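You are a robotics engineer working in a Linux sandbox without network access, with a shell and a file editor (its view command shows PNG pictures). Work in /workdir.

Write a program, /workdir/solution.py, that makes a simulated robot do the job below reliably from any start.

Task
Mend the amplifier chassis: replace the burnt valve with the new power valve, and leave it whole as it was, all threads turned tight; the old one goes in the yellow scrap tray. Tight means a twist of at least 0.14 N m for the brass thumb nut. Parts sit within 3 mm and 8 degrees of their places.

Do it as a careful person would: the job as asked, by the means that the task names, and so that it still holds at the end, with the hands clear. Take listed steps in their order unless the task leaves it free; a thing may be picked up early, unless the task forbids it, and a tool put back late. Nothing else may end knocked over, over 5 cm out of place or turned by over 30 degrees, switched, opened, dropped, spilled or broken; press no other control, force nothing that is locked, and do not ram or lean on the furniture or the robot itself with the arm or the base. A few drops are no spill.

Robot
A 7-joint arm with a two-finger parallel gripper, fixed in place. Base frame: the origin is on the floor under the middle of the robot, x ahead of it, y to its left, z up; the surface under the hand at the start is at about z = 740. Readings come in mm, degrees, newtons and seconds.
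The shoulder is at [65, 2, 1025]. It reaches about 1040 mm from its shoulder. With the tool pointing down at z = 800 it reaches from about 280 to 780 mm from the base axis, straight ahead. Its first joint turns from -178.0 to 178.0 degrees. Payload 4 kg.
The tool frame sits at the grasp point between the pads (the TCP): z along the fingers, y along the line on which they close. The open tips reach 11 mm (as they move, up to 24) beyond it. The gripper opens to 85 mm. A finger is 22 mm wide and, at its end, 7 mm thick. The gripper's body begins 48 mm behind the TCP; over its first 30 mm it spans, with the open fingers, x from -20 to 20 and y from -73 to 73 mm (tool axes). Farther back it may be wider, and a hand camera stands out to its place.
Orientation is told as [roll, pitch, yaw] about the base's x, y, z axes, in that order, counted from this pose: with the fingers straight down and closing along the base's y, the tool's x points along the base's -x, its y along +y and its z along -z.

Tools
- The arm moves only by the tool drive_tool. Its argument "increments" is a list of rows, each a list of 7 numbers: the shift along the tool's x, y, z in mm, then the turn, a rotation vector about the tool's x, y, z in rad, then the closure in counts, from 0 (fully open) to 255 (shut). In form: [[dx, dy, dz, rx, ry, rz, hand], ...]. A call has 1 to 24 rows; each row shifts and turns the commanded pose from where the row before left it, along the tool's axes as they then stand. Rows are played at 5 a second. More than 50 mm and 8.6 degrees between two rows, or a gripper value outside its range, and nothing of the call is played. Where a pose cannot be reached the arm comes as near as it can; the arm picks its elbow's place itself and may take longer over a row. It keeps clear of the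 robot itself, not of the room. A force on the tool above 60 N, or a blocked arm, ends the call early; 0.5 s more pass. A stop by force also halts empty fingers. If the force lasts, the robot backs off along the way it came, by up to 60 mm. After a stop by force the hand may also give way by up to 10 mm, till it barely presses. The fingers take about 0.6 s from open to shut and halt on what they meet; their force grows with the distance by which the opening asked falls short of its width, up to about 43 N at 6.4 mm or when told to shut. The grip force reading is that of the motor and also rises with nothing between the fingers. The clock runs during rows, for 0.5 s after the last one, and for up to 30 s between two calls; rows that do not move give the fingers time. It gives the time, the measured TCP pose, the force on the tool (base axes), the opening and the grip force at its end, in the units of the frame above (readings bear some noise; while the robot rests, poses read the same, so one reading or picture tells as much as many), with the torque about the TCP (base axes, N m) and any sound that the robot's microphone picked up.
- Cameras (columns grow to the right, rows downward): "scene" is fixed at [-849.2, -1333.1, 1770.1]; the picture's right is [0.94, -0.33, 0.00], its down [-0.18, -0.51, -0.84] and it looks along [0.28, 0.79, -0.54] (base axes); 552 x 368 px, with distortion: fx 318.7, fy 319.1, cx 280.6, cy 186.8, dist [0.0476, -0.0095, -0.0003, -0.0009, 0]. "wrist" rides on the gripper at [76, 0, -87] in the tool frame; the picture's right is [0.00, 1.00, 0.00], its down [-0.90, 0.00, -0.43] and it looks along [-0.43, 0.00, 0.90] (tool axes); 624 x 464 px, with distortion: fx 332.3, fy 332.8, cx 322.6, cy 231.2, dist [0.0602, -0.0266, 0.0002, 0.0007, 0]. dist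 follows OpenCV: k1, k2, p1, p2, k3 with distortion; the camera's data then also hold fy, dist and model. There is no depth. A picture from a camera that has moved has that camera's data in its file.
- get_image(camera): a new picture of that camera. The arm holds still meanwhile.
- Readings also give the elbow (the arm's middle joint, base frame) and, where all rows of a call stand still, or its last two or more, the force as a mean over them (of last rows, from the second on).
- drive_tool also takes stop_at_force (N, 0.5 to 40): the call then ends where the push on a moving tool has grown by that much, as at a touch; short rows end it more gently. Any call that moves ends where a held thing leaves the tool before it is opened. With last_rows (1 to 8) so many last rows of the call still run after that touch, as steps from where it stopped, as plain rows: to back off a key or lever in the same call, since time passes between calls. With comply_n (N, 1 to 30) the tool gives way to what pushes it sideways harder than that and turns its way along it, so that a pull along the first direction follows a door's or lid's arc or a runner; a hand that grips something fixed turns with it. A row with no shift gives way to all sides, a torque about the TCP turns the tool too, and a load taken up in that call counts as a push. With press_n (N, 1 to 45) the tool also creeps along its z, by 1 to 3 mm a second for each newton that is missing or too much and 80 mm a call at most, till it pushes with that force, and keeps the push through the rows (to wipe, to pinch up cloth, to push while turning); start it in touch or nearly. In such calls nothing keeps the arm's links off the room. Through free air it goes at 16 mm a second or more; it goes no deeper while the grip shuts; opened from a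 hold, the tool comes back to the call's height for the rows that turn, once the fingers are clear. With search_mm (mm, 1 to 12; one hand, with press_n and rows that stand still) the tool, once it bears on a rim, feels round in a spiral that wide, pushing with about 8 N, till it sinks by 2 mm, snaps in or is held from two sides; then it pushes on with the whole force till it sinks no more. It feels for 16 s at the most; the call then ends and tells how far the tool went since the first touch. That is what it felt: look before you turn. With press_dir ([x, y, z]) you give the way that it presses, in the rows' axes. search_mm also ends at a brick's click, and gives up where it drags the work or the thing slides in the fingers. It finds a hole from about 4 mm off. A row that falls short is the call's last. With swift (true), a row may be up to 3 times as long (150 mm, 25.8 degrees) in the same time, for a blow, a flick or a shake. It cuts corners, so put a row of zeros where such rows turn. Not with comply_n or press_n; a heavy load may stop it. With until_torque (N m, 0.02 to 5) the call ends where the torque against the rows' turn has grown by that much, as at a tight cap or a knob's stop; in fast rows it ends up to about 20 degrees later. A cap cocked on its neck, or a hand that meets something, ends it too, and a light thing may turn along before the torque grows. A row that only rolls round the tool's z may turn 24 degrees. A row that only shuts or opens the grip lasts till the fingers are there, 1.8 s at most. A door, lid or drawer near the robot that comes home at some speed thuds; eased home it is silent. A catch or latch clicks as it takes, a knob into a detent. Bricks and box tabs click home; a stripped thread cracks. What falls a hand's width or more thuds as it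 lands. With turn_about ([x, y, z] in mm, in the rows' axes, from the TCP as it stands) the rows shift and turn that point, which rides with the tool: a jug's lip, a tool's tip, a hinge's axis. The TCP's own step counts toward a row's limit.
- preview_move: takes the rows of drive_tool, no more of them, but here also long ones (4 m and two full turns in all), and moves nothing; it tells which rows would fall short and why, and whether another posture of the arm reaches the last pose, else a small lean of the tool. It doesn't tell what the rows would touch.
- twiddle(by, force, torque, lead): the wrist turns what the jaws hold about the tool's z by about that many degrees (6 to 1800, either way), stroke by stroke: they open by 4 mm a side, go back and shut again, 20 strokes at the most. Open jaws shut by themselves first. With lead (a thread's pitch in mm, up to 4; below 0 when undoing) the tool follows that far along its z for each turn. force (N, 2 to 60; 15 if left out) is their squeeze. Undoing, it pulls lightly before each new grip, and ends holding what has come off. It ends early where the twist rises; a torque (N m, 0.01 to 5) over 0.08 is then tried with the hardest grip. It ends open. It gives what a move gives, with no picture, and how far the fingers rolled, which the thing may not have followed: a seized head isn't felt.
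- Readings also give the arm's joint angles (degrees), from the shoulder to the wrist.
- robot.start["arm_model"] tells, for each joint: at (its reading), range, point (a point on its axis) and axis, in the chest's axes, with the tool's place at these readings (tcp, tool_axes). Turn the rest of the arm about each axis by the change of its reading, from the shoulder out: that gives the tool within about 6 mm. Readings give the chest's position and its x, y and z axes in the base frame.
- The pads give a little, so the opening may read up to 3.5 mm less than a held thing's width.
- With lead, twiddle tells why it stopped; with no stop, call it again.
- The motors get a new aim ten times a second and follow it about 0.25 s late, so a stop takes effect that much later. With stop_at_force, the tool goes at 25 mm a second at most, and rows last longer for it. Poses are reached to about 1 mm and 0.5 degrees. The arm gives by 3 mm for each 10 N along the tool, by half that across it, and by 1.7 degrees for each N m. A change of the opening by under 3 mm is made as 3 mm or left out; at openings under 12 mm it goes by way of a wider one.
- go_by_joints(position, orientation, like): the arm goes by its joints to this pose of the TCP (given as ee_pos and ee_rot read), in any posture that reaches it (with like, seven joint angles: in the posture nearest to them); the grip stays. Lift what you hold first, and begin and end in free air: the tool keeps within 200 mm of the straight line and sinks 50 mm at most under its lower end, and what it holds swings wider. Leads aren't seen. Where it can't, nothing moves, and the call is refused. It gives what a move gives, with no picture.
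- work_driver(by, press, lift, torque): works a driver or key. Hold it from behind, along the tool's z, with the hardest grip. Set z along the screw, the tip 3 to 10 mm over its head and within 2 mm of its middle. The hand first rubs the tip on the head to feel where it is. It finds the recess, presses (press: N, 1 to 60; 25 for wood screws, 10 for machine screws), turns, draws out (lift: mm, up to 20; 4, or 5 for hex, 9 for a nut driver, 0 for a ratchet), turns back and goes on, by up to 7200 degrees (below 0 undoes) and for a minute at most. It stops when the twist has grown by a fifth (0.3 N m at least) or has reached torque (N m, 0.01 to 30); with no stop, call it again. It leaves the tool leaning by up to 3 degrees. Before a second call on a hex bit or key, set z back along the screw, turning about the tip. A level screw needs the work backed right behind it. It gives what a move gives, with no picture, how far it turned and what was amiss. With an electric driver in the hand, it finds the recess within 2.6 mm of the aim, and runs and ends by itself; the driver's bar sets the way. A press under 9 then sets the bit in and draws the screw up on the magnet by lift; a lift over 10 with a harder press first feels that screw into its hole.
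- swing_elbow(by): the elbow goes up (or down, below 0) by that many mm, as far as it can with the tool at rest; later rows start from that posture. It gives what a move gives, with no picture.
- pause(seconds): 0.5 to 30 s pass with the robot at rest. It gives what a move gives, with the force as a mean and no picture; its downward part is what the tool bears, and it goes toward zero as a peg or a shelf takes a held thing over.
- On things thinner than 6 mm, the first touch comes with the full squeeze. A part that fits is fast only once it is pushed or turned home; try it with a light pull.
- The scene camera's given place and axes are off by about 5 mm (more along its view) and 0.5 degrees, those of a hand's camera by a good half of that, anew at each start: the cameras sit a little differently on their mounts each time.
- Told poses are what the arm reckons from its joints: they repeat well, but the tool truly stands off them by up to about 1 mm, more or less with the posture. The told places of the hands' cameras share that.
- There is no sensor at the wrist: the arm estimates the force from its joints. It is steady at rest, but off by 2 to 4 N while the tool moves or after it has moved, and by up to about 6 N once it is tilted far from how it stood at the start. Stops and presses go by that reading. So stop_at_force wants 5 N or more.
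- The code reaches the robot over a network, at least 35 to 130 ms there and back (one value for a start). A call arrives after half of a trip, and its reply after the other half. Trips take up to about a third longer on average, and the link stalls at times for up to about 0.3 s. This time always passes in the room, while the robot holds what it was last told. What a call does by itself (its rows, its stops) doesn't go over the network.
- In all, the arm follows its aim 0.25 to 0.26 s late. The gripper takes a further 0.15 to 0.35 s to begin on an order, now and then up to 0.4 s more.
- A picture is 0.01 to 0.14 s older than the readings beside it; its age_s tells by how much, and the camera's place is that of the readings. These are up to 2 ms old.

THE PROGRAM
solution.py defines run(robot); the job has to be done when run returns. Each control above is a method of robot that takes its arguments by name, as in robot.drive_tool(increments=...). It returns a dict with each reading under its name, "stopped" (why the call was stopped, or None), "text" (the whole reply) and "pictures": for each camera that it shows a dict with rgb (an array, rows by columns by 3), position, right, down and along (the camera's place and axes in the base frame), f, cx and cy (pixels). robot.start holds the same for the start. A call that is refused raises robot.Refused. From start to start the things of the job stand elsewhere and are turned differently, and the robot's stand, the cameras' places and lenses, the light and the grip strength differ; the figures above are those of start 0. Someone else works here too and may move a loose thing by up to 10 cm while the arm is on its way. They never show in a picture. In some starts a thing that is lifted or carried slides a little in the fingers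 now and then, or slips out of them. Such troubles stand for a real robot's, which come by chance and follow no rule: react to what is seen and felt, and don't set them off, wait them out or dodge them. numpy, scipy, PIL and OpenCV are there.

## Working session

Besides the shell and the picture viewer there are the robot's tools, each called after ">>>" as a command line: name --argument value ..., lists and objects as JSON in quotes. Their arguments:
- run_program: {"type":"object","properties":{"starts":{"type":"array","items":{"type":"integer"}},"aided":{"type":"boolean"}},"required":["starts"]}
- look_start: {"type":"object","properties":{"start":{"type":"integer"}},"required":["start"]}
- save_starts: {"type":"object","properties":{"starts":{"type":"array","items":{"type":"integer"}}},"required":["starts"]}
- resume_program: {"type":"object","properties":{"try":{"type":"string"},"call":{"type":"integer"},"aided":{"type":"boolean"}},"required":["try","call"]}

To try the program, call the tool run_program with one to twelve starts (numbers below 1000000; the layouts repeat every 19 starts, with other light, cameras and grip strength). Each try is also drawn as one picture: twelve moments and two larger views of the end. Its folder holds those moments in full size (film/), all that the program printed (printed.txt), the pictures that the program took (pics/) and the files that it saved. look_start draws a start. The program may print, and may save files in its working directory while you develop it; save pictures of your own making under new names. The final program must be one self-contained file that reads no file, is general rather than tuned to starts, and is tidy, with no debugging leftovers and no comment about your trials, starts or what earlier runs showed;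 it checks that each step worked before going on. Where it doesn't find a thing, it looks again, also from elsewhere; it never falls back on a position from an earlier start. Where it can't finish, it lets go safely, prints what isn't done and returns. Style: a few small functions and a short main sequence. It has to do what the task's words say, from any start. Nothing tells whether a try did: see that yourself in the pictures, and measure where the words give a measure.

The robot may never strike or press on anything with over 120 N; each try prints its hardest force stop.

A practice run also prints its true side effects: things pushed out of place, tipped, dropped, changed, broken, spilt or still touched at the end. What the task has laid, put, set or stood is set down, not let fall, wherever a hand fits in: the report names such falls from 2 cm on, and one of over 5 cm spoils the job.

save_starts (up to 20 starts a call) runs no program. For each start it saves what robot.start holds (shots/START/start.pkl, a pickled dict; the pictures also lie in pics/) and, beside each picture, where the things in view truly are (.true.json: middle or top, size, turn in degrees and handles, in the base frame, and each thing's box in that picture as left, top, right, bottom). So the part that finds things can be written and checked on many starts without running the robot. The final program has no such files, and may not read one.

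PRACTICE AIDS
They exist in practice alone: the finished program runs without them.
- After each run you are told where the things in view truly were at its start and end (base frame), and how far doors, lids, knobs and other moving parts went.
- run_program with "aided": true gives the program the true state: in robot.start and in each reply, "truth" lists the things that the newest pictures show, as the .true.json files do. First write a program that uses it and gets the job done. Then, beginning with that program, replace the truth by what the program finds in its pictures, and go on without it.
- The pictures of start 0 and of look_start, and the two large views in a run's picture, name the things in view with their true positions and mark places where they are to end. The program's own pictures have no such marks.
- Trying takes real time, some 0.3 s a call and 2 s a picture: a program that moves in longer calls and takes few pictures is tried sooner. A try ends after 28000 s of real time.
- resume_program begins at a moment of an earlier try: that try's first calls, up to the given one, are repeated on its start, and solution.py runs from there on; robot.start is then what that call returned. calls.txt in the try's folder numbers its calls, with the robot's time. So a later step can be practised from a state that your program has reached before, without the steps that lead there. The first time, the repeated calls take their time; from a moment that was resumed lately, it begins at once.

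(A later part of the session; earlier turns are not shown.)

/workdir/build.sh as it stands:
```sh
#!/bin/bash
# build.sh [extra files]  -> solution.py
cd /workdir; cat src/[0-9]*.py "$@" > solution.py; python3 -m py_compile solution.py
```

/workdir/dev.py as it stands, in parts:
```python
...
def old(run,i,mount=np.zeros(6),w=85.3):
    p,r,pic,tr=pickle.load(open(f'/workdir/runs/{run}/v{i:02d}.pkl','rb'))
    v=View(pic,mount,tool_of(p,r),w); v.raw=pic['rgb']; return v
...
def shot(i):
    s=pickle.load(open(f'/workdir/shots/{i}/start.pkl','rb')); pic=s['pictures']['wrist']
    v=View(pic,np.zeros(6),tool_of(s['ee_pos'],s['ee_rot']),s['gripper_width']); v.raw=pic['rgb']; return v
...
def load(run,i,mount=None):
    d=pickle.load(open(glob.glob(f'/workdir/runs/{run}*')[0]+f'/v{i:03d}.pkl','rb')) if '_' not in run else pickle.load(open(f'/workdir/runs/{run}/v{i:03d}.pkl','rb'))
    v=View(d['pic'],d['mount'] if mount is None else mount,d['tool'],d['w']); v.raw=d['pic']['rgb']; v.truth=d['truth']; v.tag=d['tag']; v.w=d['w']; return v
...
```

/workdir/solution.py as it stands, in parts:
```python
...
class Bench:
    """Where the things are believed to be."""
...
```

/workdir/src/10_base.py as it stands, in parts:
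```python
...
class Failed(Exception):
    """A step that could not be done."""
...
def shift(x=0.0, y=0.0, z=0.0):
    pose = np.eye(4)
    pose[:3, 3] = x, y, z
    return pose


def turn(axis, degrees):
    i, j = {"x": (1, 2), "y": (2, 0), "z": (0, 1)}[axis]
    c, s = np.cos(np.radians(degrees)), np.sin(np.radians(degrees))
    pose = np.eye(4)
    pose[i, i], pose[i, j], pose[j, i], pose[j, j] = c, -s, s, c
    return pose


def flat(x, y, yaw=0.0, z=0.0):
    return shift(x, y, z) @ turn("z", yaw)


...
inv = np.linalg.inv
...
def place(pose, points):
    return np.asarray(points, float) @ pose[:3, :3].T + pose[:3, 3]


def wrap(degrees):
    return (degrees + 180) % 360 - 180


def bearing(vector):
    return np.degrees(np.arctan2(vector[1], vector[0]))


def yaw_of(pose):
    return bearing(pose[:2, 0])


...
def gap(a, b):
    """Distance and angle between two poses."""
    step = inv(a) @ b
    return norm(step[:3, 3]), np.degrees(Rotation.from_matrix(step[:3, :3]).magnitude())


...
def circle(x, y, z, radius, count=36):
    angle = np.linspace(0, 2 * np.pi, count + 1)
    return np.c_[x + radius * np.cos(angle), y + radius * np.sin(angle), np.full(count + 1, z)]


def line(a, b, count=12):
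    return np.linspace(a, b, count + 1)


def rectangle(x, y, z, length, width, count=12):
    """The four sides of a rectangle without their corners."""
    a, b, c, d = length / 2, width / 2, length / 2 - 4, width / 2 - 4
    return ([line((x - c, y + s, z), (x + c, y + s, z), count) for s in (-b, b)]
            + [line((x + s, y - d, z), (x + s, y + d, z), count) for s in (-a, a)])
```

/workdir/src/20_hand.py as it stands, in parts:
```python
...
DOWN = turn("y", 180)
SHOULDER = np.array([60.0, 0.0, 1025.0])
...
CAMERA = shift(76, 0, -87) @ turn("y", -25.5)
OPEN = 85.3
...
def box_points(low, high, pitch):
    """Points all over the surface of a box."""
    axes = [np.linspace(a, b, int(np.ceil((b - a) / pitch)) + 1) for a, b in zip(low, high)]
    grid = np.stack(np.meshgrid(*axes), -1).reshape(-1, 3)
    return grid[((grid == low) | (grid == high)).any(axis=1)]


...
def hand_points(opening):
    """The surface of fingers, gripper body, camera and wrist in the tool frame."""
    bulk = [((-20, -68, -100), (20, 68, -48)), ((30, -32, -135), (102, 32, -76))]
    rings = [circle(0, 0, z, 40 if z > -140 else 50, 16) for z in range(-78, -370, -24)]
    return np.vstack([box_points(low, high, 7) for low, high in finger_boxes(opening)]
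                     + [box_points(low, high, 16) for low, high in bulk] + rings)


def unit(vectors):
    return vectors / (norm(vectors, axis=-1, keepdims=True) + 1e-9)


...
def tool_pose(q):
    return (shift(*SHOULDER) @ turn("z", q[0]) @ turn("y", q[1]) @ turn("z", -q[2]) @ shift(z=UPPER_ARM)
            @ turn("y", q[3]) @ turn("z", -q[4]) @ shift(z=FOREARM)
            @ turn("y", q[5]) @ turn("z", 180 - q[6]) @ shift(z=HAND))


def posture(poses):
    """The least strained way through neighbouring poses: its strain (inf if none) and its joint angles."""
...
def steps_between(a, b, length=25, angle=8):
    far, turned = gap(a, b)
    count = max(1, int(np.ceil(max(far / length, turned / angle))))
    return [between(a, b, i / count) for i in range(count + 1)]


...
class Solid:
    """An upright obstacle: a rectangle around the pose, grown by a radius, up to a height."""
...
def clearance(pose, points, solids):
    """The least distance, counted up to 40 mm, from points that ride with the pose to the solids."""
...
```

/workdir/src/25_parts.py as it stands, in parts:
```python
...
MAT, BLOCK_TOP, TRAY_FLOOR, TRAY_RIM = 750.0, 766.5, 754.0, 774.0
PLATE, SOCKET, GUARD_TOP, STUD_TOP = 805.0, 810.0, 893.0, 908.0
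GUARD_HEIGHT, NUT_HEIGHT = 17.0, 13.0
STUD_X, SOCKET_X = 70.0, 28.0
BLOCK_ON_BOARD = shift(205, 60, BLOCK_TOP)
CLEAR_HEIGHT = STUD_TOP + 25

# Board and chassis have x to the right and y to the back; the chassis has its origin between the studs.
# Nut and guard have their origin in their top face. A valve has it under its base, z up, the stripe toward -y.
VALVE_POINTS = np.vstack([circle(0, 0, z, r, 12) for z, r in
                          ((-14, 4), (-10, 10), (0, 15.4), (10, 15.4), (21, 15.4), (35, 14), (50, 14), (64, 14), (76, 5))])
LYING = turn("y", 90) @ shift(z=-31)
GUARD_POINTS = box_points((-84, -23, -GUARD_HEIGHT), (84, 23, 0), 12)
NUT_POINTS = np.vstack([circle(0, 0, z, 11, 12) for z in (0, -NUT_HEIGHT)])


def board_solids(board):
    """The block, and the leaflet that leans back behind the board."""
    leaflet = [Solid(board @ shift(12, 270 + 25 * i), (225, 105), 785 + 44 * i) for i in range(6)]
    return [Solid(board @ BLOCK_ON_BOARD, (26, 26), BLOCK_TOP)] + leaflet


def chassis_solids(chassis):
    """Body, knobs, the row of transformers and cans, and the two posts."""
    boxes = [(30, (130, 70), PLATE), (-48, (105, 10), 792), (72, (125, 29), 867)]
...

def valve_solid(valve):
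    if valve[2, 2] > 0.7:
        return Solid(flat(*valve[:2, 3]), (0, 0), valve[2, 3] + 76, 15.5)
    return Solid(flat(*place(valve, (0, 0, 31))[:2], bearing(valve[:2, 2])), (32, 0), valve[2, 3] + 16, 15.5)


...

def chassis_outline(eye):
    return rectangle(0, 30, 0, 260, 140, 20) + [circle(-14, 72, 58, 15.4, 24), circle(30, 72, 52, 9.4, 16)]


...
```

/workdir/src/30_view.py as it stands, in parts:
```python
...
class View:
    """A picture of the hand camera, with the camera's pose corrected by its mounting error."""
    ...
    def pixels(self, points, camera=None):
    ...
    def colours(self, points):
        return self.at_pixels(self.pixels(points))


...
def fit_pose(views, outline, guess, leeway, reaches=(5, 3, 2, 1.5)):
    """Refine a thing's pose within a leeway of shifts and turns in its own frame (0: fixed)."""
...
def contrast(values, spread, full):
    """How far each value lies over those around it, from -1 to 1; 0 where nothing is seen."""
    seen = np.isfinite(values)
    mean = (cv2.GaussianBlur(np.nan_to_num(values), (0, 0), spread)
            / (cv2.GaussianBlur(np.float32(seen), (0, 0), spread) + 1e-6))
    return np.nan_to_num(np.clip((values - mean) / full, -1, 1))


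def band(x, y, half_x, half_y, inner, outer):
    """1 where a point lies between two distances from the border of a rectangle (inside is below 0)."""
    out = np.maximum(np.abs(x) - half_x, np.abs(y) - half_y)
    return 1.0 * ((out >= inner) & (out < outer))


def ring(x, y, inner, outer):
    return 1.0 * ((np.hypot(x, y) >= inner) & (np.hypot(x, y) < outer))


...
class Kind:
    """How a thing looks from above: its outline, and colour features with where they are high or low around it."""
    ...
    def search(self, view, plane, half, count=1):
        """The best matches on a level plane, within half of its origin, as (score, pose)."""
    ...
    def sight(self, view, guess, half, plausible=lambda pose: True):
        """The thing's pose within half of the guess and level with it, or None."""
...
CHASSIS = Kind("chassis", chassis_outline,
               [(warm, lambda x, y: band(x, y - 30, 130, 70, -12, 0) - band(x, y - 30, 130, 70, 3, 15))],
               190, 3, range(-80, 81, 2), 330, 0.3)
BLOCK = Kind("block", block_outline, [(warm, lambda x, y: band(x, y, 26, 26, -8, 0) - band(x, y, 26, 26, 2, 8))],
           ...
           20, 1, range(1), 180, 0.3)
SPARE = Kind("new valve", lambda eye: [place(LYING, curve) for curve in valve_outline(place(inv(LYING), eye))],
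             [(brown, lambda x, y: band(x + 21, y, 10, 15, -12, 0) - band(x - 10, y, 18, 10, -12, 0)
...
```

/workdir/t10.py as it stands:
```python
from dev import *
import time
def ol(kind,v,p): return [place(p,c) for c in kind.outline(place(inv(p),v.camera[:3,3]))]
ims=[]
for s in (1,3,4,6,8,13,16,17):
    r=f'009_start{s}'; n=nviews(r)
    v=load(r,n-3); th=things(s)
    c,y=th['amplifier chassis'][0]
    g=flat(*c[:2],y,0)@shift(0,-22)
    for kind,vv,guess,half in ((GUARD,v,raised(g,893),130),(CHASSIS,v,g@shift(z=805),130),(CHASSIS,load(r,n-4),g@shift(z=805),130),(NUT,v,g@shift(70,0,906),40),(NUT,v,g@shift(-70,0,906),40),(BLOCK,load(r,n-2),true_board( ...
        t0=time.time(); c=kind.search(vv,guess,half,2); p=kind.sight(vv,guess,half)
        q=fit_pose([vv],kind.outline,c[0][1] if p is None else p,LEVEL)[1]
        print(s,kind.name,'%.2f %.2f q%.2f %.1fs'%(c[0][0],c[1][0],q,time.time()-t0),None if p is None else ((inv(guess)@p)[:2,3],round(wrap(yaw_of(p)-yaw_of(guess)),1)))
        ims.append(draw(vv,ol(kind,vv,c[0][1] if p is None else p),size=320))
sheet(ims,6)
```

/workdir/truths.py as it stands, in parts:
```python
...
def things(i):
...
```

View /workdir/pics/a.png

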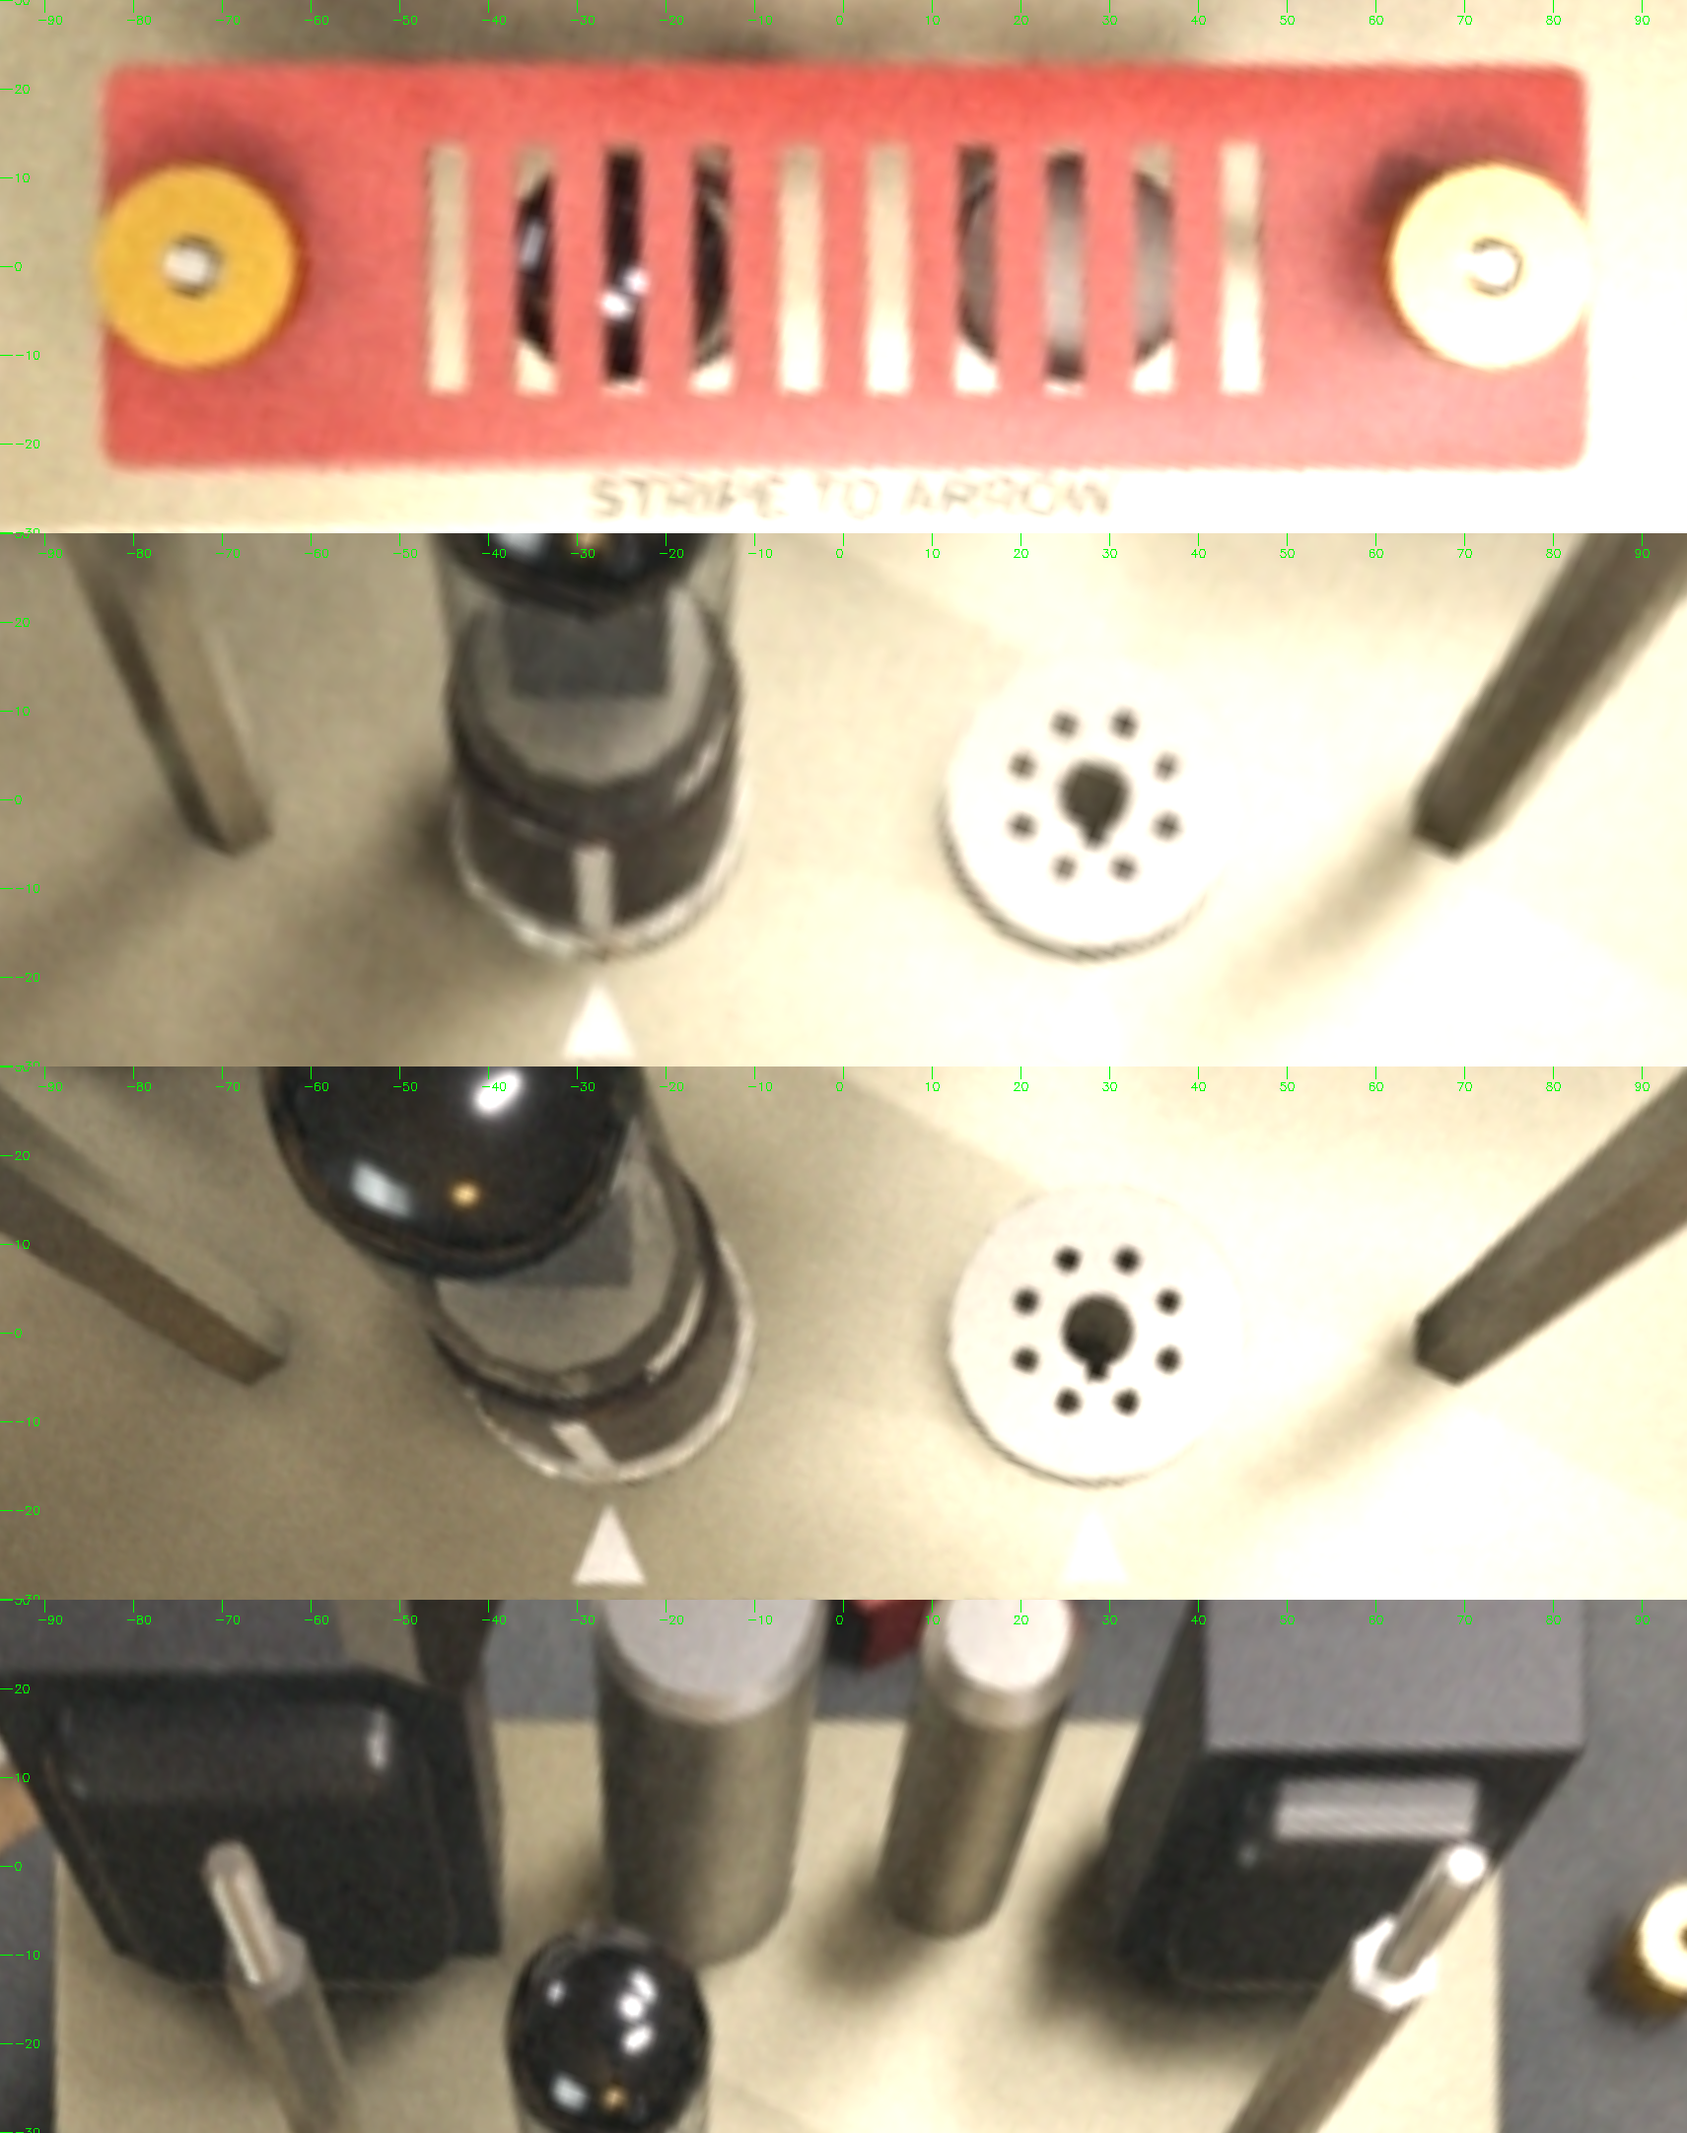

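```bash
cd /workdir && python3 - <<'EOF'
s=open('src/25_parts.py').read()
a=s.index('def valve_solid'); b=s.index('def chassis_outline')
s=s[:a]+'''def guard_solids(guard):
    return [Solid(guard, (84, 23), guard[2, 3])]


def nut_solids(nut):
    return [Solid(nut, (0, 0), nut[2, 3], 11)]


def valve_solids(valve):
    if valve[2, 2] > 0.7:
        return [Solid(flat(*valve[:2, 3]), (0, 0), valve[2, 3] + 76, 15.5)]
    return [Solid(flat(*place(valve, (0, 0, 31))[:2], bearing(valve[:2, 2])), (32, 0), valve[2, 3] + 16, 15.5)]


def nut_outline(eye):
    return [circle(0, 0, 0, 11)]


def guard_outline(eye):
    slots = [line((x + side, -12, 0), (x + side, 12, 0), 2) for x in range(-45, 46, 10) for side in (-2.3, 2.3)]
    return rectangle(0, 0, 0, 167.5, 45.5, 10) + slots + [circle(x, 0, 0, 3.4, 10) for x in (-STUD_X, STUD_X)]


def socket_outline(eye):
    return [circle(0, 0, 0, 3.9, 16)] + [circle(x, y, 0, 1.35, 6) for x, y, _ in PIN_HOLES]


'''+s[b:]
s=s.replace('''GUARD_POINTS =''','''PIN_HOLES = place(turn("z", 22.5), circle(0, 0, 0, 8.7, 8)[:8])
GUARD_POINTS =''')
s=s.replace('''def board_solids(board):
    """The block, and the leaflet that leans back behind the board."""
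    leaflet = [Solid(board @ shift(12, 270 + 25 * i), (225, 105), 785 + 44 * i) for i in range(6)]
    return [Solid(board @ BLOCK_ON_BOARD, (26, 26), BLOCK_TOP)] + leaflet
''','''def board_solids(board):
    """The leaflet that leans back behind the board."""
    return [Solid(board @ shift(12, 270 + 25 * i), (225, 105), 785 + 44 * i) for i in range(6)]


def block_solids(block):
    return [Solid(block, (23, 23), BLOCK_TOP, 3)]
''')
s=s.replace("BLOCK_ON_BOARD = shift(205, 60, BLOCK_TOP)","BLOCK_ON_BOARD = shift(205, 60, BLOCK_TOP - MAT)")
open('src/25_parts.py','w').write(s)

s=open('src/30_view.py').read()
s=s.replace('''[(warm, lambda x, y: band(x, y - 30, 130, 70, -12, 0) - band(x, y - 30, 130, 70, 3, 15))],
               190, 3, range(-80, 81, 2), 330, 0.3)''','''[(warm, lambda x, y: (band(x, y - 30, 130, 70, -12, 0) - band(x, y - 30, 130, 70, 3, 15)) * (y < 40)),
                (lambda r, g, b: contrast(r + g - b, 12, 0.3),
                 lambda x, y: band(x, y - 15, 120, 15, -15, 0) - band(np.abs(x) - 92, y - 72, 28, 18, -18, 0))],
               190, 3, range(-80, 81, 2), 330, 0.2)''')
s=s.replace('''SPARE = Kind(''','''SOCKET = Kind("socket", socket_outline,
              [(lambda r, g, b: contrast(g, 10, 0.3), lambda x, y: ring(x, y, 5.5, 15) - ring(x, y, 0, 3.5))],
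              16, 0.5, range(1), 180, 0.3)
SPARE = Kind(''')
open('src/30_view.py','w').write(s)
s=open('src/25_parts.py').read()
s=s.replace("PLATE, SOCKET, GUARD_TOP","PLATE, SOCKET_TOP, GUARD_TOP")
open('src/25_parts.py','w').write(s)
EOF
sed -i 's/true_board(s)@BLOCK_ON_BOARD/true_board(s)@shift(z=750)@BLOCK_ON_BOARD/' t10.py; python3 t10.py | grep -E "guard|chassis"
cat > t12.py <<'EOF'
from dev import *
m=np.load('m0.npy'); nuts=m[6:].reshape(2,2); m=m[:6]
ch=flat(*nuts.mean(0),bearing(nuts[0]-nuts[1]))
for i in (0,7,8,9):
    v=old('007_start0',i,m)
    for kind,g,h in ((SOCKET,ch@shift(28,0,810),10),(CHASSIS,ch@shift(z=805),130)):
        c=kind.search(v,g,h,2); p=kind.sight(v,g,h)
        print(i,kind.name,c[0][0],c[1][0],None if p is None else ((inv(g)@p)[:2,3],yaw_of(inv(g)@p),fit_pose([v],kind.outline,p,(1,1,0,0,0,1))[1]))
for i in range(38):
    v=shot(i); c,y=things(i%19)['amplifier chassis'][0]; g=flat(*c[:2],y,805)@shift(0,-22)
    px=v.pixels(place(g,[(0,30,0)]))[0]
    if not(80<px[0]<540 and 60<px[1]<380): continue
    c=CHASSIS.search(v,g,130,2); p=CHASSIS.sight(v,g,130)
    print(i,'%.2f %.2f'%(c[0][0],c[1][0]),(inv(g)@c[0][1])[:2,3],None if p is None else ((inv(g)@p)[:2,3],yaw_of(inv(g)@p).round(1),fit_pose([v],CHASSIS.outline,p,(1,1,0,0,0,1))[1].round(2)))
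EOF
python3 t12.py
```

```text
1 guard 0.78 0.61 q0.57 0.9s (array([-3.62,  1.84]), np.float64(0.4))
1 chassis 0.47 0.32 q0.70 1.1s (array([-3.36,  2.25]), np.float64(0.4))
1 chassis 0.32 0.32 q0.82 1.1s (array([-3.42,  3.49]), np.float64(0.5))
3 guard 0.68 0.56 q0.63 0.8s (array([-0.52, -1.39]), np.float64(0.4))
3 chassis 0.51 0.40 q0.59 1.1s (array([ 0.89, -2.16]), np.float64(1.6))
3 chassis 0.47 0.37 q0.62 1.1s (array([ 0.98, -1.61]), np.float64(2.1))
4 guard 0.76 0.65 q0.55 0.8s (array([-0.22, -0.63]), np.float64(0.4))
4 chassis 0.71 0.44 q0.60 1.1s (array([-2.03,  0.01]), np.float64(-0.4))
4 chassis 0.69 0.49 q0.60 1.1s (array([-2.72, -1.02]), np.float64(-0.4))
6 guard 0.80 0.70 q0.88 0.8s (array([1.92, 0.72]), np.float64(-0.0))
6 chassis 0.58 0.38 q0.89 1.1s (array([2.09, 0.71]), np.float64(0.1))
6 chassis 0.49 0.27 q0.84 1.1s (array([1.94, 1.24]), np.float64(0.0))
8 guard 0.78 0.66 q0.85 0.8s (array([ 1.76, -1.98]), np.float64(-0.3))
8 chassis 0.60 0.38 q0.84 1.1s (array([ 1.98, -3.08]), np.float64(-0.1))
8 chassis 0.55 0.45 q0.81 1.1s (array([ 3.31, -2.93]), np.float64(0.1))
13 guard 0.73 0.59 q0.71 0.9s (array([2.36, 0.57]), np.float64(1.7))
13 chassis 0.54 0.38 q0.78 1.1s (array([1.03, 2.19]), np.float64(0.3))
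13 chassis 0.53 0.35 q0.83 1.1s (array([0.43, 3.25]), np.float64(0.3))
16 guard 0.70 0.58 q0.64 0.9s (array([ 3.05, -1.3 ]), np.float64(0.3))
16 chassis 0.55 0.51 q0.69 1.1s (array([ 1.94, -1.36]), np.float64(0.2))
16 chassis 0.46 0.31 q0.53 1.1s (array([ 3.24, -6.21]), np.float64(2.3))
17 guard 0.76 0.67 q0.78 0.8s (array([ 0.32, -2.64]), np.float64(-0.7))
17 chassis 0.68 0.46 q0.83 1.1s (array([ 0.43, -2.57]), np.float64(-0.6))
17 chassis 0.71 0.38 q0.78 1.1s (array([ 1.27, -1.29]), np.float64(-0.5))
0 socket 0.49922195076942444 0.4509918689727783 None
0 chassis 0.31303870677948 0.2704234719276428 None
7 socket 0.5863764882087708 -1.0 (array([0.25, 0.34]), np.float64(-2.5225535349940095e-15), np.float64(0.984375))
7 chassis 0.6230860352516174 0.309556782245636 (array([0.31, 0.41]), np.float64(-0.08989581444549431), np.float64(0.905982905982906))
8 socket 0.6264150738716125 -1.0 (array([0.62, 0.24]), np.float64(-2.5225535349940095e-15), np.float64(1.0))
8 chassis 0.5582913160324097 0.391026109457016 (array([ 1.99, -1.4 ]), np.float64(1.1770624686202076), np.float64(0.5882352941176471))
9 socket 0.593224048614502 -1.0 (array([0.17, 1.27]), np.float64(-2.5225535349940095e-15), np.float64(1.0))
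9 chassis 0.6056511998176575 0.30763620138168335 (array([0.08, 1.54]), np.float64(-0.12669416714082007), np.float64(0.8974358974358975))
0 0.47 0.45 [ 0. 48.] (array([1.43, 5.44]), np.float64(0.8), np.float64(0.83))
2 0.62 0.41 [-3. -9.] (array([ 2.59, -5.15]), np.float64(-0.2), np.float64(0.82))
3 0.33 0.30 [0. 9.] None
4 0.24 0.23 [-129.   42.] (array([ 0.28, -4.9 ]), np.float64(-0.7), np.float64(0.76))
5 0.31 0.29 [ -9. -93.] None
6 0.35 0.30 [ 57. -30.] (array([ 51.31, -26.33]), np.float64(4.3), np.float64(0.63))
7 0.40 0.37 [ -0. -39.] (array([ -2.12, -35.99]), np.float64(1.0), np.float64(0.67))
10 0.52 0.32 [ 6. -0.] (array([ 0.29, -1.44]), np.float64(0.4), np.float64(0.62))
11 0.36 0.28 [0. 9.] (array([-0.63, -2.71]), np.float64(1.8), np.float64(0.74))
12 0.34 0.32 [-3. 48.] (array([-2.82, 52.85]), np.float64(2.2), np.float64(0.64))
14 0.35 0.28 [ 12. -12.] (array([ 1.25, -3.72]), np.float64(-0.4), np.float64(0.88))
15 0.32 0.29 [ 18. -48.] (array([-48.97, -53.24]), np.float64(-1.2), np.float64(0.62))
19 0.57 0.38 [0. 6.] (array([5.48, 2.74]), np.float64(0.7), np.float64(0.81))
20 0.29 0.27 [ 87. -18.] None
21 0.48 0.32 [-0.  6.] (array([ 1.37, -1.1 ]), np.float64(0.3), np.float64(0.71))
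23 0.30 0.28 [ 0. 60.] (array([ 3.62, 66.68]), np.float64(0.5), np.float64(0.58))
24 0.41 0.32 [ -3. -39.] (array([ -1.63, -36.2 ]), np.float64(-1.2), np.float64(0.61))
27 0.57 0.42 [ 6. -6.] (array([ 3.24, -2.96]), np.float64(0.7), np.float64(0.66))
28 0.35 0.35 [63. 42.] (array([ -1.95, -10.09]), np.float64(2.4), np.float64(0.68))
29 0.55 0.40 [3. 6.] (array([-1.44,  2.48]), np.float64(-0.2), np.float64(0.57))
30 0.28 0.23 [ 0. 15.] None
31 0.37 0.32 [  0. -39.] (array([ -1.64, -36.2 ]), np.float64(0.5), np.float64(0.64))
32 0.31 0.27 [6. 6.] (array([2.27, 2.17]), np.float64(-0.2), np.float64(0.97))
33 0.46 0.44 [ 3. 45.] (array([ 5.55, -2.82]), np.float64(1.7), np.float64(0.73))
35 0.34 0.30 [-129. -129.] (array([  1.3 , -21.32]), np.float64(0.7), np.float64(0.55))
36 0.35 0.25 [ 3. 48.] (array([ 2.63, -1.03]), np.float64(-0.6), np.float64(0.91))
```

```bash
cd /workdir && cat > src/40_arm.py <<'EOF'


# ---------------------------------------------------------------- moving the arm

def hand(yaw, tilt=0.0):
    """The hand with its camera looking along yaw; a tilt above 0 leans it so that the camera comes up."""
    return turn("z", yaw) @ turn("y", tilt) @ DOWN


def raised(pose, by):
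    return shift(z=by) @ pose


def outward(pose):
    return bearing(pose[:3, 3] - SHOULDER)


def viewpoint(target, distance, yaw, tilt):
    """The tool pose that shows the target a little above the picture's middle, clear of the fingers."""
    return shift(*target) @ hand(yaw, tilt) @ inv(CAMERA @ turn("y", 8) @ shift(z=distance))


def unlike(a, b):
    """How far two postures differ, leaving out turns of two joints in line that cancel."""
    d = a - b
    return max(abs(d[0] - d[2]), abs(d[0]) / 3, abs(d[1]), abs(d[4] + d[6]), abs(d[4]) / 2, abs(d[5]))


class Arm:
    """The robot, what it holds, and moves that keep clear of the things on the bench."""

    def __init__(self, robot, bench):
        self.robot, self.state, self.bench = robot, robot.start, bench
        self.opening = self.width
        self.mount = np.zeros(6)
        self.load = self.held = None

    @property
    def pose(self):
        pose = shift(*self.state["ee_pos"])
        pose[:3, :3] = Rotation.from_euler("xyz", self.state["ee_rot"], degrees=True).as_matrix()
        return pose @ DOWN

    @property
    def width(self):
        return self.state["gripper_width"]

    @property
    def joints(self):
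        return np.array(self.state["joint angles"])

    @property
    def carried(self):
        return self.pose @ self.held

    def carrying(self, pose):
        """The tool pose that brings the load to this pose."""
        return pose @ inv(self.held)

    def note(self, reply):
        self.state = reply
        if self.load and (self.width < 10 or "left" in (reply["stopped"] or "")):
            self.bench[self.load], name, self.load = self.carried, self.load, None
            raise Failed(f"the {name} slipped out of the fingers")
        return reply["stopped"]

    def row(self, step=np.eye(4)):
        turned = Rotation.from_matrix(step[:3, :3]).as_rotvec()
        return [*step[:3, 3].tolist(), *turned.tolist(), max(round(255 * (1 - self.opening / OPEN)), 0)]

    def move(self, pose, step=35, **options):
        """Go in a straight line; tells why it stopped early, if it did."""
        way = steps_between(self.pose, pose, step)
        rows = [self.row(inv(a) @ b) for a, b in zip(way, way[1:])]
        for i in range(0, len(rows), 24):
            stopped = self.note(self.robot.drive_tool(increments=rows[i:i + 24], **options))
            if stopped:
                return stopped
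        return None

    def settle(self, pose):
        """Move to a near pose and work off what the arm fell short."""
        for _ in range(3):
            self.move(pose, 10)
            far, turned = gap(self.pose, pose)
            if far < 0.45 and turned < 0.3:
                return

    def press(self, force, **options):
        """Push straight down with that force."""
        down = (-self.pose[2, :3]).tolist()
        self.note(self.robot.drive_tool(increments=[self.row()] * 8, press_n=force, press_dir=down, **options))

    def grip(self, opening):
        self.opening = opening
        self.note(self.robot.drive_tool(increments=[self.row()] * 2))

    def hold(self, name, pose):
        self.bench.pop(name, None)
        self.load, self.held = name, inv(self.pose) @ pose

    def release(self):
        """Open a little and draw back."""
        self.bench[self.load], self.load = self.carried, None
        self.grip(min(self.width + 10, OPEN))
        self.move(self.pose @ shift(z=-APPROACH), 15)

    def look(self):
        picture = self.robot.get_image(camera="wrist")["pictures"]["wrist"]
        return View(picture, self.mount, self.pose, self.width)

    def points(self):
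        points = hand_points(round(self.width))
        return np.vstack([points, place(self.held, POINTS[self.load.split()[-1]])]) if self.load else points

    def is_free(self, poses, points, room, but=None):
        solids = self.bench.solids(but)
        return all(clearance(pose, points, solids) >= room for pose in poses)

    def room(self, pose):
        return clearance(pose, self.points(), self.bench.solids())

    def gate(self, pose):
        """The pose over everything from which this one is reached in a straight line; None if there is none."""
        points, room = self.points(), min(8, self.room(pose) - 0.5)
        rise = max(0, CLEAR_HEIGHT - place(pose, points)[:, 2].min())
        inward = unit((SHOULDER - pose[:3, 3]) * (1, 1, 0))
        for back in (0, 40, 80, 130, 180, 240):
            gate = raised(shift(*back * inward) @ pose, rise)
            way = steps_between(gate, pose, 20)
            if np.isfinite(posture(way)[0]) and self.is_free(way, points, room):
                return gate
        return None

    def choose(self, options, room, but=None):
        """Of the options (cost, tool poses), the poses of the cheapest that are in reach and leave the hand room."""
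        ranked = []
        for cost, poses in options:
            strain, q = posture(poses)
            if np.isfinite(strain):
                ranked.append((cost + strain + np.abs(q[0] - self.joints).max() / 200, len(ranked), poses))
        bare = hand_points(round(self.width))
        for _, _, poses in sorted(ranked):
            if self.is_free(poses[::-1], bare, room, but) and self.room(poses[0]) > 2 and self.gate(poses[0]) is not None:
                return poses
        return None

    def goes_straight(self, pose, q):
        """Whether a straight move to the pose is free and leaves the arm near the posture q."""
        way = steps_between(self.pose, pose)
        strain, angles = posture(way)
        return (np.isfinite(strain) and max(unlike(angles[0], self.joints), unlike(angles[-1], q)) < 45
                and self.is_free(way, self.points(), min(8, self.room(way[0]) - 1, self.room(pose) - 1)))

    def travel(self, *poses):
        """Go to the first pose, over everything if need be, in a posture that also serves for the others."""
        pose = poses[0]
        if not self.goes_straight(pose, posture(poses)[1][0]):
            leave, enter = self.gate(self.pose), self.gate(pose)
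            if enter is None:
                raise Failed("there is no way to the next pose")
            if leave is not None and gap(leave, self.pose)[0] > 3:
                self.move(leave)
            q = posture([enter, *poses])[1][0]
            if self.goes_straight(enter, q):
                self.move(enter)
            if gap(self.pose, enter)[0] > 5 or gap(self.pose, enter)[1] > 3:
                self.swing(enter, q)
        if max(gap(self.pose, pose)) > 1.5:
            self.move(pose)
        if gap(self.pose, pose)[0] > 6 or gap(self.pose, pose)[1] > 4:
            raise Failed("the arm fell short of its pose")

    def swing(self, pose, q):
        """Go by the joints, by way of upright poses higher up if the direct way is too low or is refused."""
        way = [tool_pose(angles) for angles in np.linspace(self.joints, q, 16)]
        if self.is_free(way, self.points(), 14) and self.by_joints(pose, q):
            return
        for here, angles in ((self.pose, self.joints), (pose, q)):
            roll = np.clip(angles[6] + angles[4] * np.cos(np.radians(angles[5])), -165, 165)
            upright = np.array([outward(here), 15, 0, 75, 0, 90, roll])
            self.by_joints(tool_pose(upright), upright)
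        if not self.by_joints(pose, q):
            raise Failed("there is no way to the next pose")

    def by_joints(self, pose, q, splits=2):
        angles = Rotation.from_matrix((pose @ DOWN)[:3, :3]).as_euler("xyz", degrees=True)
        try:
            self.note(self.robot.go_by_joints(position=pose[:3, 3].tolist(), orientation=angles.tolist(), like=q.tolist()))
            return True
        except self.robot.Refused:
            half = (self.joints + q) / 2
            return splits > 0 and self.by_joints(tool_pose(half), half, splits - 1) and self.by_joints(pose, q, splits - 1)

    def view_of(self, target, distance, slant=0, yaw=None):
        """Look at a point from about that far, that much off the vertical, and along that yaw if one is given."""
        poses = self.choose([(abs(abs(17.5 - tilt) - slant) / 8 + 3 * abs(scale - 1)
                              + (0 if yaw is None else abs(wrap(along - yaw)) / 20),
                              [viewpoint(target, distance * scale, along, tilt)])
                             for along in range(0, 360, 15) for tilt in range(-32, 49, 10) for scale in (0.85, 1, 1.25)], 15)
        if poses is None:
            raise Failed("there is no place to look from")
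        self.travel(*poses)
        return self.look()
EOF
python3 - <<'EOF'
s=open('/workdir/src/25_parts.py').read()
s=s.replace('''CLEAR_HEIGHT = STUD_TOP + 25''','''CLEAR_HEIGHT = STUD_TOP + 25
APPROACH = 55.0''')
a=s.index('VALVE_POINTS ='); b=s.index('def board_solids')
s=s[:a]+'''LYING = turn("y", 90) @ shift(z=-31)
PIN_HOLES = place(turn("z", 22.5), circle(0, 0, 0, 8.7, 8)[:8])
POINTS = {"guard": box_points((-84, -23, -GUARD_HEIGHT), (84, 23, 0), 12),
          "nut": np.vstack([circle(0, 0, z, 11, 12) for z in (0, -NUT_HEIGHT)]),
          "valve": np.vstack([circle(0, 0, z, r, 12) for z, r in
                              ((-14, 4), (-10, 10), (0, 15.4), (21, 15.4), (35, 14), (50, 14), (64, 14), (76, 5))])}


'''+s[b:]
s=s.replace('''def nut_outline''','''class Bench(dict):
    """The poses of the things, by name, as last seen or left."""
    shapes = {"board": board_solids, "block": block_solids, "tray": tray_solids, "chassis": chassis_solids,
              "guard": guard_solids, "nut": nut_solids, "valve": valve_solids}

    def solids(self, but=None):
        return [Solid(np.eye(4), (2000, 2000), MAT)] + [
            solid for name, pose in self.items() if name != but for solid in self.shapes[name.split()[-1]](pose)]

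    def on_chassis(self, x, height):
        return self["chassis"] @ shift(x, 0, height - PLATE)


def nut_outline''')
open('/workdir/src/25_parts.py','w').write(s)
s=open('/workdir/src/30_view.py').read()
s=s.replace("range(-80, 81, 2), 330","range(0, 360, 3), 330")
s+='''

def with_stripe(view, valve):
    """The upright valve's pose turned so that its white stripe points along -y; None if the stripe is not in sight."""
    eye = bearing(place(inv(valve), view.camera[:3, 3]))
    angles = eye + np.arange(-90.0, 91.0)
    around = 15.4 * np.c_[np.cos(np.radians(angles)), np.sin(np.radians(angles)), 0 * angles]
    blue = np.median(view.colours(place(valve, [around + (0, 0, z) for z in range(4, 17)]))[..., 2], axis=0)
    blue = np.nan_to_num(blue, nan=255)
    ratio = (blue[14:-14] + 8) / (np.maximum(blue[:-28], blue[28:]) + 8)
    at = np.argmax(ratio)
    if not 1.6 < ratio[at] or np.isnan(view.colours(place(valve, [[around[at + 14] + (0, 0, 10)]]))).any():
        return None
    window = slice(at, at + 29)
    weights = np.clip(blue[window] - (blue[at + 14] + max(blue[at], blue[at + 28])) / 2, 0, None)
    return valve @ turn("z", np.average(angles[window], weights=weights) + 90)
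'''
open('/workdir/src/30_view.py','w').write(s)
EOF
cat > src/50_bench.py <<'EOF'
EOF
cat > devtail.py <<'EOF'


# ---- development logging
import pickle as _pk, sys as _sys, time as _time
np.set_printoptions(precision=2,suppress=True,linewidth=200)
_look=Arm.look; _note=Arm.note; _N=[0]; _T=[None]; _L=open('log.txt','w',buffering=1)
def log(*a): print(*a,file=_L)
def _chain(n=4):
    f=_sys._getframe(2); out=[]
    while f and len(out)<n:
        if f.f_code.co_name not in ('<lambda>','run','_look2','_note2','_run_code','<module>','<listcomp>','attempt','main') and not f.f_code.co_name.startswith('_'): out.append(f.f_code.co_name)
        f=f.f_back
    return '<'.join(out)
def _look2(self):
    r=self.robot.get_image(camera='wrist'); pic=r['pictures']['wrist']; _T[0]=r.get('truth')
    tag=_chain()
    _pk.dump(dict(pic={k:v for k,v in pic.items()},tool=self.pose,w=self.width,mount=self.mount,truth=_T[0],tag=tag,bench=dict(self.bench),load=self.load,held=self.held),open(f'v{_N[0]:03d}.pkl','wb'))
    log(f'  [look {_N[0]}] {tag}'); _N[0]+=1
    return View(pic,self.mount,self.pose,self.width)
def _note2(self,r):
    keys=('time_s','ee_pos','ee_rot','contact_force','torque','gripper_width','grip_force','joint angles','elbow','chest','joints allow','mean force')
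    extra=' | '.join(l[:160] for l in r['text'].split('\n') if not l.startswith(keys))
    log('    t%.0f'%r['time_s'],_chain(3),r['ee_pos'],r['ee_rot'],'F',r['contact_force'],'Tz',r['torque'][2],'w',r['gripper_width'],'q',np.int32(r['joint angles']).tolist(),extra)
    return _note(self,r)
Arm.look=_look2; Arm.note=_note2
def truth(name):
    return [t for t in (_T[0] or []) if name in t['name']]
def tr(name):
    for t in truth(name): log('      TRUE',t['name'],t.get('centre',t.get('top')),t.get('yaw'),t.get('tilt'))
def xyz(p): return None if p is None else '%.1f %.1f %.1f yaw %.1f z-axis %s'%(*p[:3,3],yaw_of(p),p[:3,2].round(3))
EOF
cat > x2.py <<'EOF'
def run(robot):
    bench=Bench(); arm=Arm(robot,bench); arm.opening=0
    arm.mount=np.array([2.35,-4.21,-2.18,-0.16,0.14,0.22])
    bench['chassis']=flat(408.3,-79.5,-124.75,PLATE); bench['good valve']=bench.on_chassis(-28,810)
    bench['block']=flat(511,-415.5,-100,BLOCK_TOP)
    arm.hold('new valve',flat(511.2,-415.6,0,967.3))
    v=arm.look(); p,q=fit_pose([v],valve_outline,arm.carried,(1,1,1,1,1,0)); p=with_stripe(v,p); log(xyz(p),q); tr('power'); arm.hold('new valve',p)
    seat=bench.on_chassis(28,810)
    arm.travel(arm.carrying(raised(seat,40)),arm.carrying(seat))
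    v=arm.look(); s=SOCKET.sight(v,seat,10); log('socket',xyz(s),xyz(seat))
    if s is not None: seat=s
    p,q=fit_pose([v],valve_outline,arm.carried,(1,1,1,1,1,0)); p=with_stripe(v,p); log(xyz(p),xyz(arm.carried),q); tr('power'); arm.hold('new valve',p)
    for dx,dy,dyaw,search in ((0,0,0,0),(1.5,0,0,0),(0,-1.5,0,0),(0,2.5,0,0),(0,0,6,0),(0,0,-12,0),(0,0,22,0),(2.5,0,0,4),(0,-3,4,4)):
        log('TEST',dx,dy,dyaw,search)
        t=seat@flat(dx,dy,dyaw)
        arm.settle(arm.carrying(raised(t,17)))
        if search: arm.press(25,search_mm=search)
        else:
            arm.move(arm.carrying(raised(t,-3)),2,stop_at_force=8); log('  touch',xyz(inv(seat)@arm.carried))
            arm.press(25)
        log('  end',xyz(inv(seat)@arm.carried))
        arm.look(); tr('power')
        arm.move(raised(arm.pose,24),3)
        v=arm.look(); p,q=fit_pose([v],valve_outline,arm.carried,(1,1,1,1,1,0)); p=with_stripe(v,p); log('  inhand change',xyz(inv(arm.carried)@p),q); arm.hold('new valve',p)
    arm.settle(arm.carrying(raised(seat,17))); arm.press(25,search_mm=4); log('  end',xyz(inv(seat)@arm.carried))
    arm.release(); arm.look(); tr('power')
EOF
./build.sh devtail.py x2.py
```

```text
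(no output)
```

>>> resume_program --try "007_start0" --call 131 --aided true

```text
start 0: the program ran to its end; ended at 709 s after 79 calls; force stops 0; side effects: none; picture: runs/010_start0/film.png
truly, at the start (base frame, mm): amplifier chassis middle [426.0, -92.0, 829.0], turned -125.0 degrees; red valve guard middle [408.0, -80.0, 885.0], turned -125.0 degrees; power valve middle [424.0, -57.0, 841.0], turned -125.0 degrees; power valve middle [510.0, -415.0, 798.0], turned -90.0 degrees; brass thumb nut middle [447.0, -22.0, 900.0], turned -125.0 degrees; brass thumb nut middle [368.0, -137.0, 900.0], turned -125.0 degrees; burnt valve middle [392.0, -103.0, 841.0], turned -125.0 degrees; yellow scrap tray inside top [375.0, -432.0, 754.0], turned -90.0 degrees; amplifier board middle [450.0, -210.0, 753.0], turned -90.0 degrees
truly, at the end (base frame, mm): amplifier chassis middle [425.0, -92.0, 829.0], turned -125.0 degrees; red valve guard middle [530.0, -271.0, 759.0], turned -100.0 degrees; power valve middle [423.0, -56.0, 841.0], turned -125.0 degrees; power valve middle [389.0, -97.0, 848.0], turned -125.0 degrees; brass thumb nut middle [371.0, -290.0, 756.0], turned -128.0 degrees; burnt valve middle [381.0, -428.0, 769.0], turned 137.0 degrees; yellow scrap tray inside top [375.0, -432.0, 754.0], turned -90.0 degrees; amplifier board middle [450.0, -210.0, 753.0], turned -90.0 degrees; amplifier leaflet middle [714.0, -222.0, 873.0], turned -90.0 degrees; yellow scrap tray middle [375.0, -432.0, 762.0], turned -90.0 degrees
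truly, parts that move: brown carton right bottom flap turns from 90 (shut) to 0 (open) degrees: 1 at the start, 1 to 1 on the way, 1 at the end
```

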